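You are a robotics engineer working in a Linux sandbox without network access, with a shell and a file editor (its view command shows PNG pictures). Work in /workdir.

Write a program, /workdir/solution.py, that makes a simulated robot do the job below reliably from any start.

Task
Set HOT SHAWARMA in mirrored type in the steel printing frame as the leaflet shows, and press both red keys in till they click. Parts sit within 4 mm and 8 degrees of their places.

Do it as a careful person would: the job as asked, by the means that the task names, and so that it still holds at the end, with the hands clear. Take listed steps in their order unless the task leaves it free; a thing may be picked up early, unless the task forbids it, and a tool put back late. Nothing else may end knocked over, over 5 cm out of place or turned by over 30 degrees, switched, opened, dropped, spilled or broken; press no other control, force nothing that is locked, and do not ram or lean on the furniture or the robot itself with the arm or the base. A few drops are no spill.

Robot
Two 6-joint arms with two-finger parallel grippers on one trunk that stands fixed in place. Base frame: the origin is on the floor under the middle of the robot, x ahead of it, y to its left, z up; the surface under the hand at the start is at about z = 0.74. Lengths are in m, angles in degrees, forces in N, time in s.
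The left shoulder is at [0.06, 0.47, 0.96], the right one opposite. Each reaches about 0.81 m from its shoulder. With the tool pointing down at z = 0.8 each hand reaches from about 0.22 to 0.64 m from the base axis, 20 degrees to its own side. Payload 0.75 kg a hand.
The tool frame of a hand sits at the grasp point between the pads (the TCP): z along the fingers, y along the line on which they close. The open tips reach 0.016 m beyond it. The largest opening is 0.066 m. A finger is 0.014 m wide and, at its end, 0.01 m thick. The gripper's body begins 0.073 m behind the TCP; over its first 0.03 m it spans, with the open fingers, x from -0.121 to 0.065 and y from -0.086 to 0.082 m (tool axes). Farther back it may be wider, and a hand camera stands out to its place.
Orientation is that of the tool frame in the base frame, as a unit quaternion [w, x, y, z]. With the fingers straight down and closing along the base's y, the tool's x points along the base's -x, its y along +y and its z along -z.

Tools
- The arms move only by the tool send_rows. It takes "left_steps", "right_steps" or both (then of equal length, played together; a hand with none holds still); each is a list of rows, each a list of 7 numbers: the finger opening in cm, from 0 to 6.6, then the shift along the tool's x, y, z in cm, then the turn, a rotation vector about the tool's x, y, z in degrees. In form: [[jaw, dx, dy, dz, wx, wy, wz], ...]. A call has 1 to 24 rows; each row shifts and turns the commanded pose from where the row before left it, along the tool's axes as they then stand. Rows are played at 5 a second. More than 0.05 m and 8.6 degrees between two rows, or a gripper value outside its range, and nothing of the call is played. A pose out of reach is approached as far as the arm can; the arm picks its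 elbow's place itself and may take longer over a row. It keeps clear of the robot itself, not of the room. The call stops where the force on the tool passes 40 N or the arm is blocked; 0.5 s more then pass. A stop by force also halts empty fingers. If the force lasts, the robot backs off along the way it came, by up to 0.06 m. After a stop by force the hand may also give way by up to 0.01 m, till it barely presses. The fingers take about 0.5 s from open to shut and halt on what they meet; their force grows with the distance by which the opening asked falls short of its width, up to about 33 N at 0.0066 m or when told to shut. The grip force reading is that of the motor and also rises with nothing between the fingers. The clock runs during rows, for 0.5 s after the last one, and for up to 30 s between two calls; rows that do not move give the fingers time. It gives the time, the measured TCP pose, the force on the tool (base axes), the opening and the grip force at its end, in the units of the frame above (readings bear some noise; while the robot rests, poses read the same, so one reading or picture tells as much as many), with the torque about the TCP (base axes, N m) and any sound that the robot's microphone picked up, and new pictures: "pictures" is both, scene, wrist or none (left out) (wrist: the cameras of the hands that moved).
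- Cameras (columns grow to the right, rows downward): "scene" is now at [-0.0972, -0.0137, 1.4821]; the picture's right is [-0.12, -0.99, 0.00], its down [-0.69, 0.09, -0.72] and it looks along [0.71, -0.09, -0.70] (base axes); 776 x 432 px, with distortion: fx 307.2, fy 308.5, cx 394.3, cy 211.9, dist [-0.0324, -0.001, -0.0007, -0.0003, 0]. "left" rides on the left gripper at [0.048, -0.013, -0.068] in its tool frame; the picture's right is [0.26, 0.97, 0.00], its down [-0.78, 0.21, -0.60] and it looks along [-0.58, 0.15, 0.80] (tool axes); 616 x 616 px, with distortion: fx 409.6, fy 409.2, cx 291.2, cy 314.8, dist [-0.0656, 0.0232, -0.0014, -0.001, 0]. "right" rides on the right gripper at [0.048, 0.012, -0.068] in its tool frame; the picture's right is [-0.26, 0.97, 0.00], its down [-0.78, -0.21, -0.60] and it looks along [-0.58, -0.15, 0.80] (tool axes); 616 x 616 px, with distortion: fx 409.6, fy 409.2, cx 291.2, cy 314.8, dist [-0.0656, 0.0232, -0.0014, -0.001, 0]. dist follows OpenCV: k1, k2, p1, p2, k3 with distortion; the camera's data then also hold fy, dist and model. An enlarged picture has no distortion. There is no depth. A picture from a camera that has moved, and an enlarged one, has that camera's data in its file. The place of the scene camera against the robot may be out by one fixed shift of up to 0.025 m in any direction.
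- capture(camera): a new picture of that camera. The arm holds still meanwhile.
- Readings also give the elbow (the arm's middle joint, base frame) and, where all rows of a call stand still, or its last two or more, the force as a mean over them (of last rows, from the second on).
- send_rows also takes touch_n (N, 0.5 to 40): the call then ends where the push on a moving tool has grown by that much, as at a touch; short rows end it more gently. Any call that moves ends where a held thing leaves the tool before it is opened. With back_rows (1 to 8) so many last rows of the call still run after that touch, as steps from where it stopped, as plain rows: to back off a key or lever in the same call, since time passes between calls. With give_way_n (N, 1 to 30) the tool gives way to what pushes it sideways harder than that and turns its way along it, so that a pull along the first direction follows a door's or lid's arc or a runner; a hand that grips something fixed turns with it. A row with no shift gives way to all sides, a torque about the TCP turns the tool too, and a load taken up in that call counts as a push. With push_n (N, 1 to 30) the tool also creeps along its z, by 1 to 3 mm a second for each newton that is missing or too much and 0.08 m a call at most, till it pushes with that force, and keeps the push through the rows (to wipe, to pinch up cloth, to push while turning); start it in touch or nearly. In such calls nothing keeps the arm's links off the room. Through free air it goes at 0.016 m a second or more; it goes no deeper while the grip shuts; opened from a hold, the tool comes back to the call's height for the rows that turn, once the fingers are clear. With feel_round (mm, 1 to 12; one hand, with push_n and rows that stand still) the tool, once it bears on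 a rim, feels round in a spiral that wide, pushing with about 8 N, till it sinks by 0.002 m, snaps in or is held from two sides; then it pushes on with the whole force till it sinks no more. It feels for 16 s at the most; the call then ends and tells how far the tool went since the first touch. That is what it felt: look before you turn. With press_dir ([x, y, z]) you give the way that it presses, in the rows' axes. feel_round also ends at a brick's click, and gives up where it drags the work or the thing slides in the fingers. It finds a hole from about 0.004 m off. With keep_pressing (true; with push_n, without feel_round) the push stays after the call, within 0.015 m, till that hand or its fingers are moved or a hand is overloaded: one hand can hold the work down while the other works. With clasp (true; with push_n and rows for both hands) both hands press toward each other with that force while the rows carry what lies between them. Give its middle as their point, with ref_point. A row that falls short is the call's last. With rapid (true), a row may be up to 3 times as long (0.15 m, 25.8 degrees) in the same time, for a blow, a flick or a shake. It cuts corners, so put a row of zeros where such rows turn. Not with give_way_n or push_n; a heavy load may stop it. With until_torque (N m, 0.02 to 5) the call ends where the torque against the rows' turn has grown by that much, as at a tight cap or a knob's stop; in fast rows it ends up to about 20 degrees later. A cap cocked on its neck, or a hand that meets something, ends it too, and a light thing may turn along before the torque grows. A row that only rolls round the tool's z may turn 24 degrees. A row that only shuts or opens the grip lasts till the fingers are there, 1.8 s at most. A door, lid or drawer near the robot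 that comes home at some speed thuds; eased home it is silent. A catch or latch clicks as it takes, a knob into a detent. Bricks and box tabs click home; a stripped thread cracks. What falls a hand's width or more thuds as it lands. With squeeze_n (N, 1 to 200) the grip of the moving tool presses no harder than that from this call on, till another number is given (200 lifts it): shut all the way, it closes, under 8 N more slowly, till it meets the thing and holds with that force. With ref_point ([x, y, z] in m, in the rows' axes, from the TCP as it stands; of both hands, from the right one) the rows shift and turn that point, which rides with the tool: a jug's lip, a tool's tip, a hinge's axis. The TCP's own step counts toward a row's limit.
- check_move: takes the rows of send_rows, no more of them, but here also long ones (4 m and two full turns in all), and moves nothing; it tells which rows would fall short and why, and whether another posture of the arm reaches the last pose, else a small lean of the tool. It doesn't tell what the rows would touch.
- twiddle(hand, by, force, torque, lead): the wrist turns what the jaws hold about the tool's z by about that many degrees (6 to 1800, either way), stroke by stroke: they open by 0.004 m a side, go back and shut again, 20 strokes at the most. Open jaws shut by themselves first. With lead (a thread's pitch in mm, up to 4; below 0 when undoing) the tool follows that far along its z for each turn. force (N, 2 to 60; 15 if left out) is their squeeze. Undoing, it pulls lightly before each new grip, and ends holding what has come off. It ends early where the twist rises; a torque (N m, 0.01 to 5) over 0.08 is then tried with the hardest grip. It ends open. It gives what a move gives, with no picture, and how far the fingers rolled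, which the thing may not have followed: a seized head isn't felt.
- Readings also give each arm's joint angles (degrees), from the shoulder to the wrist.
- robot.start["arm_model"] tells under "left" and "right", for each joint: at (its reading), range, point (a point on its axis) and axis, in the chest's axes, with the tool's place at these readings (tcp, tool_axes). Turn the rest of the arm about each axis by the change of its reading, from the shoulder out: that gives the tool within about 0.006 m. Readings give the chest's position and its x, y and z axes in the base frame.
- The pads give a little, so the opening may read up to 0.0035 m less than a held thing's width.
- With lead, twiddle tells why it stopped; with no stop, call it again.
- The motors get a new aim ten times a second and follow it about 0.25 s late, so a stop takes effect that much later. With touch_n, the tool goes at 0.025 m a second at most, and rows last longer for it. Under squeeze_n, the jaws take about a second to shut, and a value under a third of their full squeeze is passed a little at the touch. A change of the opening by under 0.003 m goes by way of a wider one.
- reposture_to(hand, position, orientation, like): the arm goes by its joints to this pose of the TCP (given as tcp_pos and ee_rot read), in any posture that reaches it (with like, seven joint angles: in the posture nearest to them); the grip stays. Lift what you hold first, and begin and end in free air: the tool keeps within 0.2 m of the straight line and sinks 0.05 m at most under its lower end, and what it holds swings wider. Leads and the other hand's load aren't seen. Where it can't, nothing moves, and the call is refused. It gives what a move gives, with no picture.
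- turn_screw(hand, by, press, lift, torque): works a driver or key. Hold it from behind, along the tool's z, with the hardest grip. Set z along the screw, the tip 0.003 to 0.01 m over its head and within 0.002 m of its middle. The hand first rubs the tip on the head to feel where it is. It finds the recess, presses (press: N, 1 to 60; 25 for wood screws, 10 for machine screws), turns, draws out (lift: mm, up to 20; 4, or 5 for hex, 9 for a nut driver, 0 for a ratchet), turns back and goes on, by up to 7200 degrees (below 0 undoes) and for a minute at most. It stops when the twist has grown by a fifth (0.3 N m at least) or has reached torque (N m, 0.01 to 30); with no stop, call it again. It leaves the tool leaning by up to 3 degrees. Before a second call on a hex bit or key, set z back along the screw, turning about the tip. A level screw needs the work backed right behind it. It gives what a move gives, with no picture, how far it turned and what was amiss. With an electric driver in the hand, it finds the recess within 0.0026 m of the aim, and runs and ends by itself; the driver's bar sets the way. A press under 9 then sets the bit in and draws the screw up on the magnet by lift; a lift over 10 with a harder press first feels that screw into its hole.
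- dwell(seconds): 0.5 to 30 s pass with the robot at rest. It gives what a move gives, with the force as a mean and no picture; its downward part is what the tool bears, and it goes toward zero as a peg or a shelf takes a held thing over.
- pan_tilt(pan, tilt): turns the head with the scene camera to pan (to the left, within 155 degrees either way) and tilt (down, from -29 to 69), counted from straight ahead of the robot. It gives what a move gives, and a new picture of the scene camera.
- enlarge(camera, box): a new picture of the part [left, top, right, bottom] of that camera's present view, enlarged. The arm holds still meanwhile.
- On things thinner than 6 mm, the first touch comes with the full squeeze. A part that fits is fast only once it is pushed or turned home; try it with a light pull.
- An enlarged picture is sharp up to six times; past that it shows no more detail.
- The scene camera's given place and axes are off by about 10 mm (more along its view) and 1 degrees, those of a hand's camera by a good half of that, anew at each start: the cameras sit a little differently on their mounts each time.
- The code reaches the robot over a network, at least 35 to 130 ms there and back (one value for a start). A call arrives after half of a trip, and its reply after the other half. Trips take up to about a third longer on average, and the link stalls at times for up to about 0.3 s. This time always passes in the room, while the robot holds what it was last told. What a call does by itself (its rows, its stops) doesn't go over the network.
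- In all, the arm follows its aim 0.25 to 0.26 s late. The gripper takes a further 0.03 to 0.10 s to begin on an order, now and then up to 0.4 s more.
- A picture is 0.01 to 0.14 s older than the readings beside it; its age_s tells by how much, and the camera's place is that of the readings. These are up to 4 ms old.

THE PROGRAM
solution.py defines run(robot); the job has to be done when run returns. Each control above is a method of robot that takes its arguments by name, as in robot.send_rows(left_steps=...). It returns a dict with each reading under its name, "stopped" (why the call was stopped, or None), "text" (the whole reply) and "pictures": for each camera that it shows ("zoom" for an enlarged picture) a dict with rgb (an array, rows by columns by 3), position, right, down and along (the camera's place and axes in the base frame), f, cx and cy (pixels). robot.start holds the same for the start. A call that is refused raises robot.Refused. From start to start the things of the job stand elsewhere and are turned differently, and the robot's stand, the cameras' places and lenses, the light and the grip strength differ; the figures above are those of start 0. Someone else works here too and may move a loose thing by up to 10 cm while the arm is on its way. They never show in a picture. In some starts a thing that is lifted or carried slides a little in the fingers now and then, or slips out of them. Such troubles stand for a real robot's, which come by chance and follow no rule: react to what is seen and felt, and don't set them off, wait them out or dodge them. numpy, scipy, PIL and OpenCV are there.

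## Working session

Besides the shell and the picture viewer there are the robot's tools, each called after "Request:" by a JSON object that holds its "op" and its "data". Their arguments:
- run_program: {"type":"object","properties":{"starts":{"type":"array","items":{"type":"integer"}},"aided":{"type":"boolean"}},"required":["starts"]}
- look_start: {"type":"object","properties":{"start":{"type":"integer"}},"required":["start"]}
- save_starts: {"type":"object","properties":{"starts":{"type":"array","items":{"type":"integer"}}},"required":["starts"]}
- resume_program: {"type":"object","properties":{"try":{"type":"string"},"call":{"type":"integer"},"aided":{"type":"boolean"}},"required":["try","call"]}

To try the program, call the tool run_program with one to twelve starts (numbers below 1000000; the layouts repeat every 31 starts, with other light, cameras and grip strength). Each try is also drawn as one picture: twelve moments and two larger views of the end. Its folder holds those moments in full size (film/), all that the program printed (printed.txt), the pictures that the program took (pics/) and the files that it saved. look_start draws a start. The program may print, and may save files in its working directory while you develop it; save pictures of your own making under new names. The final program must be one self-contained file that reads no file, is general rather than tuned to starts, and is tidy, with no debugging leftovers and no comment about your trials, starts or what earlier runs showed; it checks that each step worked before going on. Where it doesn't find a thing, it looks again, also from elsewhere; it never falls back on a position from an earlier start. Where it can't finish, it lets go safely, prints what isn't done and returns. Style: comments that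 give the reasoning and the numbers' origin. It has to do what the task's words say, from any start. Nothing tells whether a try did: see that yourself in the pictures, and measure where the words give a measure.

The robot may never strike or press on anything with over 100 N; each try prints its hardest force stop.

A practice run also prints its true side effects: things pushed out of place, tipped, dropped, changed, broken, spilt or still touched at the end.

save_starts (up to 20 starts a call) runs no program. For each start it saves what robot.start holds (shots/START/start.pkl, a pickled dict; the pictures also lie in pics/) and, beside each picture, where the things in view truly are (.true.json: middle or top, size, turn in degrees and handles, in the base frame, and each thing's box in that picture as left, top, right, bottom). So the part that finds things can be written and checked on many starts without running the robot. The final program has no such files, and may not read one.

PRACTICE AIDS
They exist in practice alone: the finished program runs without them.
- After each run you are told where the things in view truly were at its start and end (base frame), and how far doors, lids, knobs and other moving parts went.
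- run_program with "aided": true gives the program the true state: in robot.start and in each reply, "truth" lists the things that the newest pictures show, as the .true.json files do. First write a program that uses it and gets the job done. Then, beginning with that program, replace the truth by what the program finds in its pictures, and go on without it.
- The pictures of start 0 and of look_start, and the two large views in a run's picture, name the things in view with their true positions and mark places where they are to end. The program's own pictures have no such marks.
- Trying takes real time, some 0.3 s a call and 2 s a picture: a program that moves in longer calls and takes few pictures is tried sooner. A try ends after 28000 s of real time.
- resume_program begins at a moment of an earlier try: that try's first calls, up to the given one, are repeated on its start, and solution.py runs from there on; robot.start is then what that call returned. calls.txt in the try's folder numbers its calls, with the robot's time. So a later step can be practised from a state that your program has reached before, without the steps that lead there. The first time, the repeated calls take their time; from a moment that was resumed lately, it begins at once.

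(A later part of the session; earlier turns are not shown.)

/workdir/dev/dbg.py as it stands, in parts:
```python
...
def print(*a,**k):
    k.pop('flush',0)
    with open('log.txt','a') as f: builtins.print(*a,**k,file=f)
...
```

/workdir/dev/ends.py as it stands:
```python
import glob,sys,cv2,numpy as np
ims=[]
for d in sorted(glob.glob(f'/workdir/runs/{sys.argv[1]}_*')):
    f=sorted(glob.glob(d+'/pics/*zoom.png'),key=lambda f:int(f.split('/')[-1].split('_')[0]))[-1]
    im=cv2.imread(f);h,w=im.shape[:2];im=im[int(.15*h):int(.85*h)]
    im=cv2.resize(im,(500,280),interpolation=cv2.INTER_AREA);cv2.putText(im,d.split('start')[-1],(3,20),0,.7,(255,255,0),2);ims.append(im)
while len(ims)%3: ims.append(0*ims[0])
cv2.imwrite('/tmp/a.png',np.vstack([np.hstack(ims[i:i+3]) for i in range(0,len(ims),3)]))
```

Request:
{"op": "run_program", "data": {"starts": [2010,2011,2012,2013,2014,2015,2016,2017,2018,2019,2020]}}

```text
start 2010: the program ran to its end; ended at 691 s after 511 calls; force stops 0; side effects: none; picture: runs/049_start2010/film.png
truly, at the start (base frame, m): steel printing frame middle [0.291, -0.011, 0.749], turned -80.0 degrees; yellow spacing bar middle [0.352, -0.214, 0.746], turned 10.0 degrees; spit picture block middle [0.437, 0.029, 0.752], turned -166.0 degrees; letter h block middle [0.502, -0.21, 0.752], turned 22.0 degrees; letter o block middle [0.406, -0.151, 0.752], turned 55.0 degrees; letter t block middle [0.578, -0.017, 0.752], turned 5.0 degrees; spit picture block middle [0.538, -0.079, 0.752], turned 129.0 degrees; letter s block middle [0.337, 0.144, 0.752], turned -142.0 degrees; letter h block middle [0.393, -0.074, 0.752], turned -29.0 degrees; letter a block middle [0.268, 0.134, 0.752], turned -29.0 degrees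; letter w block middle [0.504, 0.113, 0.752], turned 72.0 degrees; letter a block middle [0.326, -0.285, 0.752], turned -64.0 degrees; letter r block middle [0.575, 0.069, 0.752], turned 110.0 degrees; letter m block middle [0.606, -0.122, 0.752], turned -110.0 degrees; letter a block middle [0.499, 0.029, 0.752], turned 167.0 degrees; red locking key middle [0.546, 0.247, 0.75], turned -37.0 degrees
truly, at the end (base frame, m): steel printing frame middle [0.291, -0.011, 0.749], turned -80.0 degrees; yellow spacing bar middle [0.292, -0.011, 0.752], turned 100.0 degrees; spit picture block middle [0.326, -0.067, 0.758], turned 100.0 degrees; letter h block middle [0.28, -0.078, 0.758], turned 100.0 degrees; letter o block middle [0.316, -0.013, 0.758], turned 100.0 degrees; letter t block middle [0.313, 0.004, 0.758], turned -80.0 degrees; spit picture block middle [0.306, 0.038, 0.758], turned -80.0 degrees; letter s block middle [0.283, -0.095, 0.758], turned -80.0 degrees; letter h block middle [0.319, -0.031, 0.758], turned -80.0 degrees; letter a block middle [0.268, -0.013, 0.758], turned -80.0 degrees; letter w block middle [0.273, -0.036, 0.758], turned -80.0 degrees; letter a block middle [0.277, -0.06, 0.758], turned -80.0 degrees; letter r block middle [0.265, 0.005, 0.758], turned -79.0 degrees; letter m block middle [0.261, 0.025, 0.758], turned -79.0 degrees; letter a block middle [0.257, 0.047, 0.758], turned -79.0 degrees; red locking key middle [0.3, 0.074, 0.756], turned -80.0 degrees
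Trouble: the fingers do not get down beside the M
The forme is set and both keys have clicked.

start 2011: the program ran to its end; ended at 686 s after 521 calls; force stops 0; side effects: none; picture: runs/049_start2011/film.png
truly, at the start (base frame, m): steel printing frame middle [0.299, -0.012, 0.749], turned -87.0 degrees; yellow spacing bar middle [0.363, -0.176, 0.746], turned 4.0 degrees; spit picture block middle [0.543, 0.008, 0.752], turned -34.0 degrees; letter h block middle [0.61, -0.156, 0.752], turned -72.0 degrees; letter o block middle [0.527, -0.171, 0.752], turned 98.0 degrees; letter t block middle [0.503, -0.231, 0.752], turned -132.0 degrees; spit picture block middle [0.374, 0.252, 0.752], turned -117.0 degrees; letter s block middle [0.31, -0.234, 0.752], turned -168.0 degrees; letter h block middle [0.559, 0.288, 0.752], turned 48.0 degrees; letter a block middle [0.263, 0.239, 0.752], turned -92.0 degrees; letter w block middle [0.573, -0.091, 0.752], turned 93.0 degrees; letter a block middle [0.531, 0.184, 0.752], turned -49.0 degrees; letter r block middle [0.6, 0.126, 0.752], turned 5.0 degrees; letter m block middle [0.521, 0.127, 0.752], turned -113.0 degrees; letter a block middle [0.443, 0.125, 0.752], turned 129.0 degrees; red locking key middle [0.403, -0.014, 0.75], turned -1.0 degrees
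truly, at the end (base frame, m): steel printing frame middle [0.299, -0.012, 0.749], turned -87.0 degrees; yellow spacing bar middle [0.3, -0.012, 0.752], turned 93.0 degrees; spit picture block middle [0.321, 0.035, 0.758], turned -87.0 degrees; letter h block middle [0.28, -0.078, 0.758], turned -87.0 degrees; letter o block middle [0.323, -0.017, 0.758], turned 93.0 degrees; letter t block middle [0.322, 0.0, 0.758], turned -87.0 degrees; spit picture block middle [0.326, -0.072, 0.758], turned 93.0 degrees; letter s block middle [0.281, -0.095, 0.758], turned -87.0 degrees; letter h block middle [0.324, -0.036, 0.758], turned 93.0 degrees; letter a block middle [0.272, 0.049, 0.758], turned -87.0 degrees; letter w block middle [0.277, -0.035, 0.758], turned -87.0 degrees; letter a block middle [0.279, -0.059, 0.758], turned -87.0 degrees; letter r block middle [0.275, 0.007, 0.758], turned -87.0 degrees; letter m block middle [0.274, 0.027, 0.758], turned -87.0 degrees; letter a block middle [0.276, -0.012, 0.758], turned -87.0 degrees; red locking key middle [0.272, 0.068, 0.756], turned 93.0 degrees
Trouble: the T does not stand as it seemed to
Trouble: the fingers do not get down beside the H
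The forme is set and both keys have clicked.

start 2012: the program ran to its end; ended at 800 s after 550 calls; force stops 0; side effects: none; picture: runs/049_start2012/film.png
truly, at the start (base frame, m): steel printing frame middle [0.343, -0.046, 0.749], turned -98.0 degrees; yellow spacing bar middle [0.309, -0.215, 0.746], turned -4.0 degrees; spit picture block middle [0.57, 0.094, 0.752], turned 170.0 degrees; letter h block middle [0.52, -0.247, 0.752], turned 177.0 degrees; letter o block middle [0.242, 0.083, 0.752], turned -92.0 degrees; letter t block middle [0.39, 0.097, 0.752], turned 6.0 degrees; spit picture block middle [0.423, 0.146, 0.752], turned 1.0 degrees; letter s block middle [0.406, 0.197, 0.752], turned -18.0 degrees; letter h block middle [0.571, 0.017, 0.752], turned 15.0 degrees; letter a block middle [0.482, -0.18, 0.752], turned -39.0 degrees; letter w block middle [0.31, -0.272, 0.752], turned -151.0 degrees; letter a block middle [0.626, -0.261, 0.752], turned -68.0 degrees; letter r block middle [0.567, -0.053, 0.752], turned -97.0 degrees; letter m block middle [0.587, 0.228, 0.752], turned 25.0 degrees; letter a block middle [0.529, 0.201, 0.752], turned 138.0 degrees; red locking key middle [0.506, 0.053, 0.75], turned -42.0 degrees
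truly, at the end (base frame, m): steel printing frame middle [0.343, -0.046, 0.749], turned -98.0 degrees; yellow spacing bar middle [0.343, -0.046, 0.752], turned -98.0 degrees; spit picture block middle [0.372, -0.004, 0.758], turned -98.0 degrees; letter h block middle [0.363, -0.074, 0.758], turned -98.0 degrees; letter o block middle [0.365, -0.056, 0.758], turned -98.0 degrees; letter t block middle [0.368, -0.039, 0.758], turned -98.0 degrees; spit picture block middle [0.358, -0.11, 0.758], turned 82.0 degrees; letter s block middle [0.309, -0.124, 0.758], turned -98.0 degrees; letter h block middle [0.311, -0.107, 0.758], turned -98.0 degrees; letter a block middle [0.313, -0.088, 0.758], turned -98.0 degrees; letter w block middle [0.317, -0.065, 0.758], turned -98.0 degrees; letter a block middle [0.328, 0.019, 0.758], turned -98.0 degrees; letter r block middle [0.323, -0.023, 0.758], turned -98.0 degrees; letter m block middle [0.325, -0.003, 0.758], turned -98.0 degrees; letter a block middle [0.32, -0.041, 0.758], turned -98.0 degrees; red locking key middle [0.331, 0.038, 0.756], turned -98.0 degrees
Trouble: the spit does not stand as it seemed to
The forme is set and both keys have clicked.

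start 2013: the program ran to its end; ended at 714 s after 496 calls; force stops 0; side effects: none; picture: runs/049_start2013/film.png
truly, at the start (base frame, m): steel printing frame middle [0.345, -0.009, 0.749], turned -79.0 degrees; yellow spacing bar middle [0.366, -0.169, 0.746], turned 12.0 degrees; spit picture block middle [0.577, 0.13, 0.752], turned -128.0 degrees; letter h block middle [0.624, 0.22, 0.752], turned 76.0 degrees; letter o block middle [0.471, 0.268, 0.752], turned 53.0 degrees; letter t block middle [0.585, -0.038, 0.752], turned 28.0 degrees; spit picture block middle [0.433, 0.17, 0.752], turned -94.0 degrees; letter s block middle [0.47, -0.109, 0.752], turned -42.0 degrees; letter h block middle [0.7, -0.249, 0.752], turned -5.0 degrees; letter a block middle [0.519, -0.136, 0.752], turned 10.0 degrees; letter w block middle [0.584, -0.235, 0.752], turned -85.0 degrees; letter a block middle [0.451, -0.038, 0.752], turned 33.0 degrees; letter r block middle [0.311, -0.244, 0.752], turned 99.0 degrees; letter m block middle [0.489, 0.089, 0.752], turned 76.0 degrees; letter a block middle [0.332, 0.249, 0.752], turned 168.0 degrees; red locking key middle [0.383, 0.262, 0.75], turned 106.0 degrees
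truly, at the end (base frame, m): steel printing frame middle [0.345, -0.009, 0.749], turned -79.0 degrees; yellow spacing bar middle [0.346, -0.01, 0.752], turned 101.0 degrees; spit picture block middle [0.36, 0.04, 0.758], turned -79.0 degrees; letter h block middle [0.373, -0.029, 0.758], turned 101.0 degrees; letter o block middle [0.37, -0.011, 0.758], turned -79.0 degrees; letter t block middle [0.366, 0.006, 0.758], turned -79.0 degrees; spit picture block middle [0.38, -0.065, 0.758], turned 101.0 degrees; letter s block middle [0.338, -0.093, 0.758], turned 101.0 degrees; letter h block middle [0.334, -0.077, 0.758], turned 101.0 degrees; letter a block middle [0.331, -0.058, 0.758], turned -79.0 degrees; letter w block middle [0.326, -0.035, 0.758], turned -79.0 degrees; letter a block middle [0.31, 0.048, 0.758], turned -79.0 degrees; letter r block middle [0.318, 0.006, 0.758], turned -79.0 degrees; letter m block middle [0.315, 0.026, 0.758], turned -79.0 degrees; letter a block middle [0.322, -0.012, 0.758], turned -79.0 degrees; red locking key middle [0.307, 0.066, 0.756], turned -78.0 degrees
The forme is set and both keys have clicked.

start 2014: the program ran to its end; ended at 734 s after 528 calls; force stops 0; side effects: none; picture: runs/049_start2014/film.png
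truly, at the start (base frame, m): steel printing frame middle [0.293, -0.073, 0.749], turned -98.0 degrees; yellow spacing bar middle [0.322, -0.241, 0.746], turned 12.0 degrees; spit picture block middle [0.469, 0.026, 0.752], turned 112.0 degrees; letter h block middle [0.617, -0.119, 0.752], turned 99.0 degrees; letter o block middle [0.417, 0.015, 0.752], turned -177.0 degrees; letter t block middle [0.423, -0.14, 0.752], turned -160.0 degrees; spit picture block middle [0.553, 0.246, 0.752], turned 110.0 degrees; letter s block middle [0.336, 0.076, 0.752], turned 2.0 degrees; letter h block middle [0.309, 0.134, 0.752], turned -101.0 degrees; letter a block middle [0.588, 0.071, 0.752], turned 74.0 degrees; letter w block middle [0.544, -0.023, 0.752], turned 96.0 degrees; letter a block middle [0.512, -0.276, 0.752], turned -19.0 degrees; letter r block middle [0.645, 0.231, 0.752], turned -143.0 degrees; letter m block middle [0.378, 0.188, 0.752], turned 179.0 degrees; letter a block middle [0.462, 0.192, 0.752], turned -160.0 degrees; red locking key middle [0.402, -0.033, 0.75], turned -165.0 degrees
truly, at the end (base frame, m): steel printing frame middle [0.293, -0.073, 0.749], turned -98.0 degrees; yellow spacing bar middle [0.293, -0.073, 0.752], turned 82.0 degrees; spit picture block middle [0.308, -0.137, 0.758], turned 82.0 degrees; letter h block middle [0.261, -0.133, 0.758], turned 82.0 degrees; letter o block middle [0.316, -0.082, 0.758], turned -98.0 degrees; letter t block middle [0.318, -0.066, 0.758], turned -98.0 degrees; spit picture block middle [0.323, -0.031, 0.758], turned -98.0 degrees; letter s block middle [0.258, -0.15, 0.758], turned -98.0 degrees; letter h block middle [0.313, -0.101, 0.758], turned 82.0 degrees; letter a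 block middle [0.279, -0.007, 0.758], turned -98.0 degrees; letter w block middle [0.267, -0.091, 0.758], turned -98.0 degrees; letter a block middle [0.263, -0.114, 0.758], turned -98.0 degrees; letter r block middle [0.273, -0.049, 0.758], turned -98.0 degrees; letter m block middle [0.276, -0.029, 0.758], turned -98.0 degrees; letter a block middle [0.27, -0.068, 0.758], turned -98.0 degrees; red locking key middle [0.281, 0.011, 0.756], turned -99.0 degrees
Trouble: the key has slid too far in the fingers
The forme is set and both keys have clicked.

start 2015: the program ran to its end; ended at 714 s after 520 calls; force stops 1, the hardest at 40 N; side effects: none; picture: runs/049_start2015/film.png
truly, at the start (base frame, m): steel printing frame middle [0.322, -0.143, 0.749], turned -89.0 degrees; yellow spacing bar middle [0.321, -0.339, 0.746], turned -40.0 degrees; spit picture block middle [0.553, -0.226, 0.752], turned 56.0 degrees; letter h block middle [0.538, 0.095, 0.752], turned -126.0 degrees; letter o block middle [0.447, -0.146, 0.752], turned -126.0 degrees; letter t block middle [0.442, -0.281, 0.752], turned -179.0 degrees; spit picture block middle [0.471, 0.011, 0.752], turned -67.0 degrees; letter s block middle [0.592, -0.15, 0.752], turned 66.0 degrees; letter h block middle [0.484, -0.271, 0.752], turned -40.0 degrees; letter a block middle [0.534, 0.013, 0.752], turned -38.0 degrees; letter w block middle [0.512, -0.152, 0.752], turned 170.0 degrees; letter a block middle [0.536, -0.355, 0.752], turned 150.0 degrees; letter r block middle [0.353, 0.122, 0.752], turned -141.0 degrees; letter m block middle [0.359, 0.012, 0.752], turned 150.0 degrees; letter a block middle [0.249, 0.106, 0.752], turned -42.0 degrees; red locking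 key middle [0.453, 0.074, 0.75], turned -168.0 degrees
truly, at the end (base frame, m): steel printing frame middle [0.322, -0.143, 0.749], turned -89.0 degrees; yellow spacing bar middle [0.323, -0.143, 0.752], turned -89.0 degrees; spit picture block middle [0.347, -0.204, 0.758], turned 91.0 degrees; letter h block middle [0.3, -0.207, 0.758], turned -89.0 degrees; letter o block middle [0.346, -0.149, 0.758], turned -89.0 degrees; letter t block middle [0.346, -0.132, 0.758], turned -89.0 degrees; spit picture block middle [0.345, -0.097, 0.758], turned -89.0 degrees; letter s block middle [0.3, -0.224, 0.758], turned 91.0 degrees; letter h block middle [0.346, -0.167, 0.758], turned 91.0 degrees; letter a block middle [0.298, -0.08, 0.758], turned -90.0 degrees; letter w block middle [0.3, -0.165, 0.758], turned -89.0 degrees; letter a block middle [0.3, -0.188, 0.758], turned -89.0 degrees; letter r block middle [0.299, -0.123, 0.758], turned -89.0 degrees; letter m block middle [0.299, -0.102, 0.758], turned -89.0 degrees; letter a block middle [0.299, -0.141, 0.758], turned -89.0 degrees; red locking key middle [0.298, -0.062, 0.756], turned 91.0 degrees
Trouble: the fingers did not close squarely on the bar
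Trouble: the T does not stand as it seemed to
The forme is set and both keys have clicked.

start 2016: the program ran to its end; ended at 699 s after 526 calls; force stops 0; side effects: none; picture: runs/049_start2016/film.png
truly, at the start (base frame, m): steel printing frame middle [0.324, -0.026, 0.749], turned -89.0 degrees; yellow spacing bar middle [0.352, -0.187, 0.746], turned 15.0 degrees; spit picture block middle [0.483, 0.144, 0.752], turned 68.0 degrees; letter h block middle [0.562, -0.229, 0.752], turned 47.0 degrees; letter o block middle [0.592, -0.01, 0.752], turned -59.0 degrees; letter t block middle [0.495, -0.166, 0.752], turned -5.0 degrees; spit picture block middle [0.283, 0.162, 0.752], turned -156.0 degrees; letter s block middle [0.424, 0.112, 0.752], turned -2.0 degrees; letter h block middle [0.538, 0.009, 0.752], turned -47.0 degrees; letter a block middle [0.566, 0.131, 0.752], turned -140.0 degrees; letter w block middle [0.414, -0.042, 0.752], turned 176.0 degrees; letter a block middle [0.57, -0.138, 0.752], turned -145.0 degrees; letter r block middle [0.632, 0.176, 0.752], turned -175.0 degrees; letter m block middle [0.475, 0.022, 0.752], turned -89.0 degrees; letter a block middle [0.373, 0.175, 0.752], turned 71.0 degrees; red locking key middle [0.416, 0.044, 0.75], turned -31.0 degrees
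truly, at the end (base frame, m): steel printing frame middle [0.324, -0.026, 0.749], turned -89.0 degrees; yellow spacing bar middle [0.325, -0.027, 0.752], turned 91.0 degrees; spit picture block middle [0.35, -0.087, 0.758], turned 91.0 degrees; letter h block middle [0.348, -0.05, 0.758], turned 91.0 degrees; letter o block middle [0.348, -0.032, 0.758], turned 91.0 degrees; letter t block middle [0.348, -0.015, 0.758], turned -89.0 degrees; spit picture block middle [0.347, 0.02, 0.758], turned -88.0 degrees; letter s block middle [0.303, -0.108, 0.758], turned -89.0 degrees; letter h block middle [0.303, -0.091, 0.758], turned -89.0 degrees; letter a block middle [0.299, 0.036, 0.758], turned -88.0 degrees; letter w block middle [0.301, -0.048, 0.758], turned -88.0 degrees; letter a block middle [0.301, -0.025, 0.758], turned -88.0 degrees; letter r block middle [0.3, -0.006, 0.758], turned -88.0 degrees; letter m block middle [0.3, 0.014, 0.758], turned -88.0 degrees; letter a block middle [0.302, -0.072, 0.758], turned -88.0 degrees; red locking key middle [0.346, 0.056, 0.756], turned -89.0 degrees
The forme is set and both keys have clicked.

start 2017: the program ran to its end; ended at 796 s after 550 calls; force stops 0; side effects: none; picture: runs/049_start2017/film.png
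truly, at the start (base frame, m): steel printing frame middle [0.306, -0.186, 0.749], turned -84.0 degrees; yellow spacing bar middle [0.4, -0.358, 0.746], turned -156.0 degrees; spit picture block middle [0.42, -0.208, 0.752], turned -122.0 degrees; letter h block middle [0.43, -0.137, 0.752], turned 39.0 degrees; letter o block middle [0.409, -0.033, 0.752], turned -94.0 degrees; letter t block middle [0.553, -0.012, 0.752], turned -87.0 degrees; spit picture block middle [0.593, -0.109, 0.752], turned -69.0 degrees; letter s block middle [0.443, -0.283, 0.752], turned -105.0 degrees; letter h block middle [0.262, 0.081, 0.752], turned 163.0 degrees; letter a block middle [0.527, -0.124, 0.752], turned -21.0 degrees; letter w block middle [0.521, -0.067, 0.752], turned 99.0 degrees; letter a block middle [0.581, -0.177, 0.752], turned -83.0 degrees; letter r block middle [0.563, 0.108, 0.752], turned -30.0 degrees; letter m block middle [0.375, 0.021, 0.752], turned -12.0 degrees; letter a block middle [0.512, 0.033, 0.752], turned 60.0 degrees; red locking key middle [0.455, 0.092, 0.75], turned -175.0 degrees
truly, at the end (base frame, m): steel printing frame middle [0.306, -0.186, 0.749], turned -84.0 degrees; yellow spacing bar middle [0.306, -0.186, 0.752], turned 96.0 degrees; spit picture block middle [0.336, -0.244, 0.758], turned 96.0 degrees; letter h block middle [0.332, -0.208, 0.758], turned -84.0 degrees; letter o block middle [0.33, -0.189, 0.758], turned 96.0 degrees; letter t block middle [0.328, -0.173, 0.758], turned -84.0 degrees; spit picture block middle [0.324, -0.138, 0.758], turned -83.0 degrees; letter s block middle [0.291, -0.269, 0.758], turned 96.0 degrees; letter h block middle [0.29, -0.252, 0.758], turned 96.0 degrees; letter a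 block middle [0.288, -0.233, 0.758], turned -84.0 degrees; letter w block middle [0.285, -0.21, 0.758], turned -84.0 degrees; letter a block middle [0.283, -0.187, 0.758], turned -84.0 degrees; letter r block middle [0.281, -0.168, 0.758], turned -84.0 degrees; letter m block middle [0.278, -0.148, 0.758], turned -84.0 degrees; letter a block middle [0.276, -0.126, 0.758], turned -84.0 degrees; red locking key middle [0.273, -0.107, 0.756], turned 96.0 degrees
Trouble: the fingers do not get down beside the M
Trouble: the fingers do not get down beside the key
The forme is set and both keys have clicked.

start 2018: the program ran to its end; ended at 738 s after 519 calls; force stops 0; side effects: none; picture: runs/049_start2018/film.png
truly, at the start (base frame, m): steel printing frame middle [0.294, -0.147, 0.749], turned -87.0 degrees; yellow spacing bar middle [0.358, -0.318, 0.746], turned 1.0 degrees; spit picture block middle [0.608, -0.387, 0.752], turned 68.0 degrees; letter h block middle [0.429, -0.15, 0.752], turned 98.0 degrees; letter o block middle [0.591, 0.078, 0.752], turned 46.0 degrees; letter t block middle [0.38, -0.373, 0.752], turned -122.0 degrees; spit picture block middle [0.457, -0.086, 0.752], turned 38.0 degrees; letter s block middle [0.396, 0.059, 0.752], turned 177.0 degrees; letter h block middle [0.641, 0.139, 0.752], turned -30.0 degrees; letter a block middle [0.328, -0.004, 0.752], turned -99.0 degrees; letter w block middle [0.609, -0.133, 0.752], turned -154.0 degrees; letter a block middle [0.465, -0.26, 0.752], turned -137.0 degrees; letter r block middle [0.444, 0.032, 0.752], turned 94.0 degrees; letter m block middle [0.348, 0.098, 0.752], turned -27.0 degrees; letter a block middle [0.243, 0.098, 0.752], turned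 30.0 degrees; red locking key middle [0.385, -0.237, 0.75], turned -3.0 degrees
truly, at the end (base frame, m): steel printing frame middle [0.294, -0.147, 0.749], turned -87.0 degrees; yellow spacing bar middle [0.294, -0.146, 0.752], turned 93.0 degrees; spit picture block middle [0.315, -0.099, 0.758], turned -87.0 degrees; letter h block middle [0.319, -0.17, 0.758], turned -87.0 degrees; letter o block middle [0.318, -0.152, 0.758], turned 93.0 degrees; letter t block middle [0.317, -0.135, 0.758], turned -87.0 degrees; spit picture block middle [0.321, -0.207, 0.758], turned 93.0 degrees; letter s block middle [0.275, -0.229, 0.758], turned -87.0 degrees; letter h block middle [0.274, -0.212, 0.758], turned -87.0 degrees; letter a block middle [0.271, -0.146, 0.758], turned -87.0 degrees; letter w block middle [0.272, -0.169, 0.758], turned -87.0 degrees; letter a block middle [0.273, -0.193, 0.758], turned -87.0 degrees; letter r block middle [0.269, -0.127, 0.758], turned -87.0 degrees; letter m block middle [0.269, -0.107, 0.758], turned -87.0 degrees; letter a block middle [0.267, -0.085, 0.758], turned -87.0 degrees; red locking key middle [0.313, -0.064, 0.756], turned 93.0 degrees
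The forme is set and both keys have clicked.

start 2019: the program ran to its end; ended at 695 s after 488 calls; force stops 0; side effects: none; picture: runs/049_start2019/film.png
truly, at the start (base frame, m): steel printing frame middle [0.302, -0.081, 0.749], turned -106.0 degrees; yellow spacing bar middle [0.324, -0.243, 0.746], turned -10.0 degrees; spit picture block middle [0.598, -0.138, 0.752], turned -46.0 degrees; letter h block middle [0.449, -0.306, 0.752], turned -152.0 degrees; letter o block middle [0.559, 0.15, 0.752], turned -38.0 degrees; letter t block middle [0.412, -0.085, 0.752], turned -13.0 degrees; spit picture block middle [0.429, 0.004, 0.752], turned 64.0 degrees; letter s block middle [0.372, 0.11, 0.752], turned -180.0 degrees; letter h block middle [0.582, -0.287, 0.752], turned 82.0 degrees; letter a block middle [0.5, -0.052, 0.752], turned 172.0 degrees; letter w block middle [0.52, -0.109, 0.752], turned 99.0 degrees; letter a block middle [0.379, -0.339, 0.752], turned 44.0 degrees; letter r block middle [0.516, 0.031, 0.752], turned -98.0 degrees; letter m block middle [0.305, 0.154, 0.752], turned -73.0 degrees; letter a block middle [0.625, 0.088, 0.752], turned -53.0 degrees; red locking key middle [0.415, 0.138, 0.75], turned -165.0 degrees
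truly, at the end (base frame, m): steel printing frame middle [0.302, -0.082, 0.749], turned -106.0 degrees; yellow spacing bar middle [0.303, -0.082, 0.752], turned -106.0 degrees; spit picture block middle [0.338, -0.044, 0.758], turned -106.0 degrees; letter h block middle [0.318, -0.112, 0.758], turned -106.0 degrees; letter o block middle [0.323, -0.094, 0.758], turned -106.0 degrees; letter t block middle [0.328, -0.078, 0.758], turned -106.0 degrees; spit picture block middle [0.308, -0.147, 0.758], turned 74.0 degrees; letter s block middle [0.258, -0.153, 0.758], turned -106.0 degrees; letter h block middle [0.263, -0.137, 0.758], turned -106.0 degrees; letter a block middle [0.28, -0.073, 0.758], turned -106.0 degrees; letter w block middle [0.274, -0.096, 0.758], turned -106.0 degrees; letter a block middle [0.267, -0.119, 0.758], turned -106.0 degrees; letter r block middle [0.285, -0.056, 0.758], turned -106.0 degrees; letter m block middle [0.291, -0.036, 0.758], turned -106.0 degrees; letter a block middle [0.297, -0.015, 0.758], turned -106.0 degrees; red locking key middle [0.347, -0.009, 0.756], turned -106.0 degrees
The forme is set and both keys have clicked.

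start 2020: the program ran to its end; ended at 682 s after 486 calls; force stops 0; side effects: none; picture: runs/049_start2020/film.png
truly, at the start (base frame, m): steel printing frame middle [0.324, 0.061, 0.749], turned -90.0 degrees; yellow spacing bar middle [0.343, -0.103, 0.746], turned -4.0 degrees; spit picture block middle [0.578, -0.004, 0.752], turned -146.0 degrees; letter h block middle [0.584, 0.228, 0.752], turned 129.0 degrees; letter o block middle [0.52, 0.207, 0.752], turned 56.0 degrees; letter t block middle [0.417, 0.067, 0.752], turned -61.0 degrees; spit picture block middle [0.299, 0.228, 0.752], turned -80.0 degrees; letter s block middle [0.385, -0.19, 0.752], turned 106.0 degrees; letter h block middle [0.243, -0.176, 0.752], turned 99.0 degrees; letter a block middle [0.565, 0.065, 0.752], turned 101.0 degrees; letter w block middle [0.325, -0.186, 0.752], turned 69.0 degrees; letter a block middle [0.476, -0.135, 0.752], turned -9.0 degrees; letter r block middle [0.524, -0.184, 0.752], turned 179.0 degrees; letter m block middle [0.451, 0.128, 0.752], turned -167.0 degrees; letter a block middle [0.457, 0.311, 0.752], turned -174.0 degrees; red locking key middle [0.472, 0.079, 0.75], turned -98.0 degrees
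truly, at the end (base frame, m): steel printing frame middle [0.325, 0.06, 0.749], turned -90.0 degrees; yellow spacing bar middle [0.325, 0.06, 0.752], turned -90.0 degrees; spit picture block middle [0.348, 0.107, 0.758], turned -90.0 degrees; letter h block middle [0.348, 0.036, 0.758], turned 90.0 degrees; letter o block middle [0.348, 0.054, 0.758], turned 90.0 degrees; letter t block middle [0.348, 0.071, 0.758], turned -90.0 degrees; spit picture block middle [0.348, -0.001, 0.758], turned 90.0 degrees; letter s block middle [0.301, -0.021, 0.758], turned -90.0 degrees; letter h block middle [0.301, -0.004, 0.758], turned 90.0 degrees; letter a block middle [0.301, 0.123, 0.758], turned -90.0 degrees; letter w block middle [0.301, 0.039, 0.758], turned -90.0 degrees; letter a block middle [0.301, 0.015, 0.758], turned -90.0 degrees; letter r block middle [0.302, 0.081, 0.758], turned -90.0 degrees; letter m block middle [0.302, 0.101, 0.758], turned -90.0 degrees; letter a block middle [0.301, 0.062, 0.758], turned -90.0 degrees; red locking key middle [0.348, 0.142, 0.756], turned -90.0 degrees
Trouble: the key does not stand as it seemed to
The forme is set and both keys have clicked.
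```

```bash
cd /workdir && grep -h -B3 "^miss" runs/047_*/log.txt runs/03[5-8]_*/log.txt | grep -v STILL | cut -c1-170 | head -40; grep -v "send_rows$" runs/049_start2015/calls.txt | sed -n 28,75p | tr '\n' ';'; echo; grep -i stop runs/049_start2015/calls.txt; ls runs/049_start2015/pics | grep png | sed -n 38,62p | tr '\n' ' '
```

```text
plan A 5.8 ('left', 2) 1.0 0 20.0 0.0 2.0
pick #40 A 0.90/182 [-0.6  0.1 -0.4  0.   0.1  0.2]
miss [-2.1  1.8 -5.3] [ 0.9 -0.9  0.5] [ 34.3  65.9  38.8  11.5  59.9 -43.6]
46 89.1 s capture;48 94.4 s capture;50 101.3 s capture;52 108.0 s capture;54 114.9 s capture;56 122.7 s capture;60 134.4 s enlarge;61 135.2 s enlarge;62 135.6 s enlarge;63 136.3 s enlarge;64 137.9 s enlarge;65 139.4 s enlarge;66 140.7 s enlarge;67 142.2 s enlarge;69 151.7 s capture;77 162.2 s enlarge;78 163.0 s enlarge;79 163.3 s enlarge;80 163.9 s enlarge;81 165.5 s enlarge;82 167.0 s enlarge;83 168.3 s enlarge;84 169.7 s enlarge;85 171.4 s enlarge;86 171.5 s enlarge;88 176.3 s capture;90 180.2 s capture;92 184.3 s capture;95 189.5 s enlarge;97 194.4 s capture;103 201.7 s capture;114 212.1 s capture;116 214.4 s capture;125 223.4 s capture;138 236.2 s capture;140 241.1 s capture;146 250.9 s capture;157 262.1 s capture;159 264.2 s capture;167 272.7 s capture;179 284.7 s capture;181 288.3 s capture;186 293.5 s enlarge;187 294.1 s enlarge;188 294.4 s enlarge;189 295.1 s enlarge;190 296.7 s enlarge;191 298.1 s enlarge;
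079_zoom.png 080_zoom.png 081_zoom.png 082_zoom.png 083_zoom.png 085_zoom.png 086_zoom.png 089_right.png 098_zoom.png 099_zoom.png 100_zoom.png 101_zoom.png 102_zoom.png 103_zoom.png 104_zoom.png 105_zoom.png 106_zoom.png 108_zoom.png 110_right.png 112_right.png 115_right.png 118_zoom.png 121_right.png 127_right.png 139_right.png 
```

```bash
cd /workdir && sed -n 66,78p runs/049_start2015/calls.txt; P=runs/049_start2015/pics; python3 - <<'E'
import cv2,numpy as np
P='/workdir/runs/049_start2015/pics/'
ims=[cv2.imread(P+f) for f in ('079_zoom.png','089_right.png','098_zoom.png','121_right.png')]
ims=[cv2.resize(i,(round(i.shape[1]*500/i.shape[0]),500)) for i in ims]
rows=[np.hstack(ims[:2]),np.hstack(ims[2:])];w=max(r.shape[1] for r in rows)
cv2.imwrite('/tmp/a.png',np.vstack([cv2.copyMakeBorder(r,0,0,0,w-r.shape[1],0) for r in rows]))
E
```

```text
66 140.7 s enlarge
67 142.2 s enlarge
68 151.6 s send_rows
69 151.7 s capture
70 152.7 s send_rows
71 153.9 s send_rows
72 154.7 s send_rows
73 155.5 s send_rows
74 156.3 s send_rows
75 157.5 s send_rows
76 162.2 s send_rows
77 162.2 s enlarge
78 163.0 s enlarge
```

View /tmp/a.png

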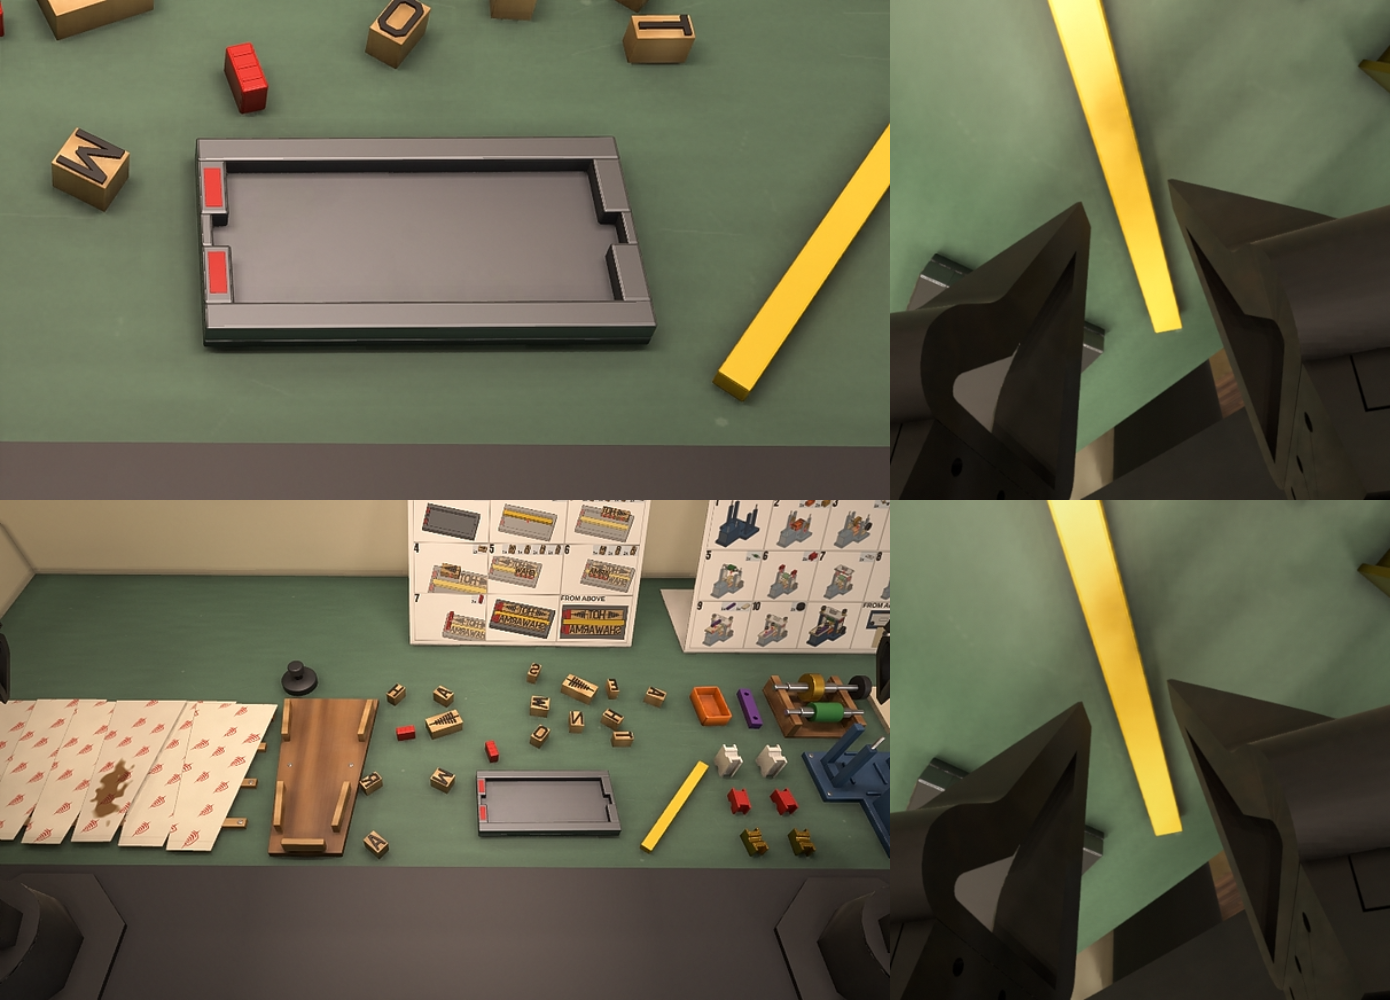

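```bash
cd /workdir && cat > solution.py <<'E'
def run(robot):
    s=robot.start
    print(s.get('stopped'), s['right_tcp_pos'], s['right_ee_rot'], s['right_ft_force'], s['right_width'], s['right_gripper_force'], s['right_joint angles'])
E
```

```text
(no output)
```

Request:
{"op": "resume_program", "data": {"try": "049_start2015", "call": 72}}

```text
start 2015: the program ran to its end; ended at 154 s after 0 calls; force stops 0; side effects: spacing bar is still touched; picture: runs/050_start2015/film.png
truly, at the start (base frame, m): steel printing frame middle [0.322, -0.143, 0.749], turned -89.0 degrees; yellow spacing bar middle [0.321, -0.339, 0.746], turned -40.0 degrees; spit picture block middle [0.553, -0.226, 0.752], turned 56.0 degrees; letter h block middle [0.538, 0.095, 0.752], turned -126.0 degrees; letter o block middle [0.447, -0.146, 0.752], turned -126.0 degrees; letter t block middle [0.442, -0.281, 0.752], turned -179.0 degrees; spit picture block middle [0.471, 0.011, 0.752], turned -67.0 degrees; letter s block middle [0.592, -0.15, 0.752], turned 66.0 degrees; letter h block middle [0.484, -0.271, 0.752], turned -40.0 degrees; letter a block middle [0.534, 0.013, 0.752], turned -38.0 degrees; letter w block middle [0.512, -0.152, 0.752], turned 170.0 degrees; letter a block middle [0.536, -0.355, 0.752], turned 150.0 degrees; letter r block middle [0.353, 0.122, 0.752], turned -141.0 degrees; letter m block middle [0.359, 0.012, 0.752], turned 150.0 degrees; letter a block middle [0.249, 0.106, 0.752], turned -42.0 degrees; red locking key middle [0.453, 0.074, 0.75], turned -168.0 degrees
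truly, at the end (base frame, m): steel printing frame middle [0.322, -0.143, 0.749], turned -89.0 degrees; yellow spacing bar middle [0.321, -0.34, 0.746], turned -40.0 degrees; spit picture block middle [0.553, -0.226, 0.752], turned 56.0 degrees; letter h block middle [0.538, 0.095, 0.752], turned -126.0 degrees; letter o block middle [0.447, -0.146, 0.752], turned -126.0 degrees; letter t block middle [0.442, -0.281, 0.752], turned -179.0 degrees; spit picture block middle [0.471, 0.011, 0.752], turned -67.0 degrees; letter s block middle [0.592, -0.15, 0.752], turned 66.0 degrees; letter h block middle [0.484, -0.271, 0.752], turned -40.0 degrees; letter a block middle [0.534, 0.013, 0.752], turned -38.0 degrees; letter w block middle [0.512, -0.152, 0.752], turned 170.0 degrees; letter a block middle [0.536, -0.355, 0.752], turned 150.0 degrees; letter r block middle [0.353, 0.122, 0.752], turned -141.0 degrees; letter m block middle [0.359, 0.012, 0.752], turned 150.0 degrees; letter a block middle [0.249, 0.106, 0.752], turned -42.0 degrees; red locking key middle [0.453, 0.074, 0.75], turned -168.0 degrees
None [0.3208, -0.338, 0.7566] [-0.015, 0.932, -0.362, 0.011] [-1.2, -0.4, 6.8] 0.0148 32.9 [26.7, 18.7, 0.0, 135.1, 0.6, 24.2, -111.4]
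```

Request:
{"op": "resume_program", "data": {"try": "049_start2015", "call": 73}}

```text
start 2015: the program ran to its end; ended at 155 s after 0 calls; force stops 0; side effects: none; picture: runs/051_start2015/film.png
truly, at the start (base frame, m): steel printing frame middle [0.322, -0.143, 0.749], turned -89.0 degrees; yellow spacing bar middle [0.321, -0.339, 0.746], turned -40.0 degrees; spit picture block middle [0.553, -0.226, 0.752], turned 56.0 degrees; letter h block middle [0.538, 0.095, 0.752], turned -126.0 degrees; letter o block middle [0.447, -0.146, 0.752], turned -126.0 degrees; letter t block middle [0.442, -0.281, 0.752], turned -179.0 degrees; spit picture block middle [0.471, 0.011, 0.752], turned -67.0 degrees; letter s block middle [0.592, -0.15, 0.752], turned 66.0 degrees; letter h block middle [0.484, -0.271, 0.752], turned -40.0 degrees; letter a block middle [0.534, 0.013, 0.752], turned -38.0 degrees; letter w block middle [0.512, -0.152, 0.752], turned 170.0 degrees; letter a block middle [0.536, -0.355, 0.752], turned 150.0 degrees; letter r block middle [0.353, 0.122, 0.752], turned -141.0 degrees; letter m block middle [0.359, 0.012, 0.752], turned 150.0 degrees; letter a block middle [0.249, 0.106, 0.752], turned -42.0 degrees; red locking key middle [0.453, 0.074, 0.75], turned -168.0 degrees
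truly, at the end (base frame, m): steel printing frame middle [0.322, -0.143, 0.749], turned -89.0 degrees; yellow spacing bar middle [0.321, -0.34, 0.746], turned -40.0 degrees; spit picture block middle [0.553, -0.226, 0.752], turned 56.0 degrees; letter h block middle [0.538, 0.095, 0.752], turned -126.0 degrees; letter o block middle [0.447, -0.146, 0.752], turned -126.0 degrees; letter t block middle [0.442, -0.281, 0.752], turned -179.0 degrees; spit picture block middle [0.471, 0.011, 0.752], turned -67.0 degrees; letter s block middle [0.592, -0.15, 0.752], turned 66.0 degrees; letter h block middle [0.484, -0.271, 0.752], turned -40.0 degrees; letter a block middle [0.534, 0.013, 0.752], turned -38.0 degrees; letter w block middle [0.512, -0.152, 0.752], turned 170.0 degrees; letter a block middle [0.536, -0.355, 0.752], turned 150.0 degrees; letter r block middle [0.353, 0.122, 0.752], turned -141.0 degrees; letter m block middle [0.359, 0.012, 0.752], turned 150.0 degrees; letter a block middle [0.249, 0.106, 0.752], turned -42.0 degrees; red locking key middle [0.453, 0.074, 0.75], turned -168.0 degrees
None [0.3214, -0.3377, 0.7565] [-0.016, 0.931, -0.364, 0.011] [-0.4, -1.3, 9.1] 0.0271 1.0 [26.6, 18.7, 0.0, 135.1, 0.8, 24.0, -111.4]
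```

Request:
{"op": "resume_program", "data": {"try": "049_start2015", "call": 519}}

```text
start 2015: the program ran to its end; ended at 719 s after 0 calls; force stops 0; side effects: none; picture: runs/052_start2015/film.png
truly, at the start (base frame, m): steel printing frame middle [0.322, -0.143, 0.749], turned -89.0 degrees; yellow spacing bar middle [0.321, -0.339, 0.746], turned -40.0 degrees; spit picture block middle [0.553, -0.226, 0.752], turned 56.0 degrees; letter h block middle [0.538, 0.095, 0.752], turned -126.0 degrees; letter o block middle [0.447, -0.146, 0.752], turned -126.0 degrees; letter t block middle [0.442, -0.281, 0.752], turned -179.0 degrees; spit picture block middle [0.471, 0.011, 0.752], turned -67.0 degrees; letter s block middle [0.592, -0.15, 0.752], turned 66.0 degrees; letter h block middle [0.484, -0.271, 0.752], turned -40.0 degrees; letter a block middle [0.534, 0.013, 0.752], turned -38.0 degrees; letter w block middle [0.512, -0.152, 0.752], turned 170.0 degrees; letter a block middle [0.536, -0.355, 0.752], turned 150.0 degrees; letter r block middle [0.353, 0.122, 0.752], turned -141.0 degrees; letter m block middle [0.359, 0.012, 0.752], turned 150.0 degrees; letter a block middle [0.249, 0.106, 0.752], turned -42.0 degrees; red locking key middle [0.453, 0.074, 0.75], turned -168.0 degrees
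truly, at the end (base frame, m): steel printing frame middle [0.324, -0.143, 0.749], turned -89.0 degrees; yellow spacing bar middle [0.324, -0.144, 0.752], turned -89.0 degrees; spit picture block middle [0.349, -0.204, 0.758], turned 91.0 degrees; letter h block middle [0.504, 0.03, 0.752], turned -144.0 degrees; letter o block middle [0.348, -0.148, 0.758], turned -89.0 degrees; letter t block middle [0.442, -0.281, 0.752], turned -179.0 degrees; spit picture block middle [0.347, -0.109, 0.758], turned -89.0 degrees; letter s block middle [0.302, -0.224, 0.758], turned 91.0 degrees; letter h block middle [0.348, -0.167, 0.758], turned 91.0 degrees; letter a block middle [0.299, -0.082, 0.758], turned -89.0 degrees; letter w block middle [0.301, -0.172, 0.758], turned -90.0 degrees; letter a block middle [0.301, -0.195, 0.758], turned -90.0 degrees; letter r block middle [0.3, -0.129, 0.758], turned -90.0 degrees; letter m block middle [0.3, -0.109, 0.758], turned -90.0 degrees; letter a block middle [0.3, -0.148, 0.758], turned -90.0 degrees; red locking key middle [0.299, -0.062, 0.756], turned 91.0 degrees
None [0.2992, -0.519, 1.0119] [0.016, 0.015, 1.0, 0.008] [-0.1, -0.7, -0.8] 0.0664 0.1 [-12.6, -22.0, 0.0, 121.4, 1.2, 79.1, -11.2]
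```

```bash
cd /workdir && cp dev/solution_048.py solution.py && cmp solution.py runs/049_start2015/solution.py && echo restored; cat runs/049_start2015/printed.txt; python3 dev/ends.py 049
```

```text
restored
Trouble: the fingers did not close squarely on the bar
Trouble: the T does not stand as it seemed to
The forme is set and both keys have clicked.
```

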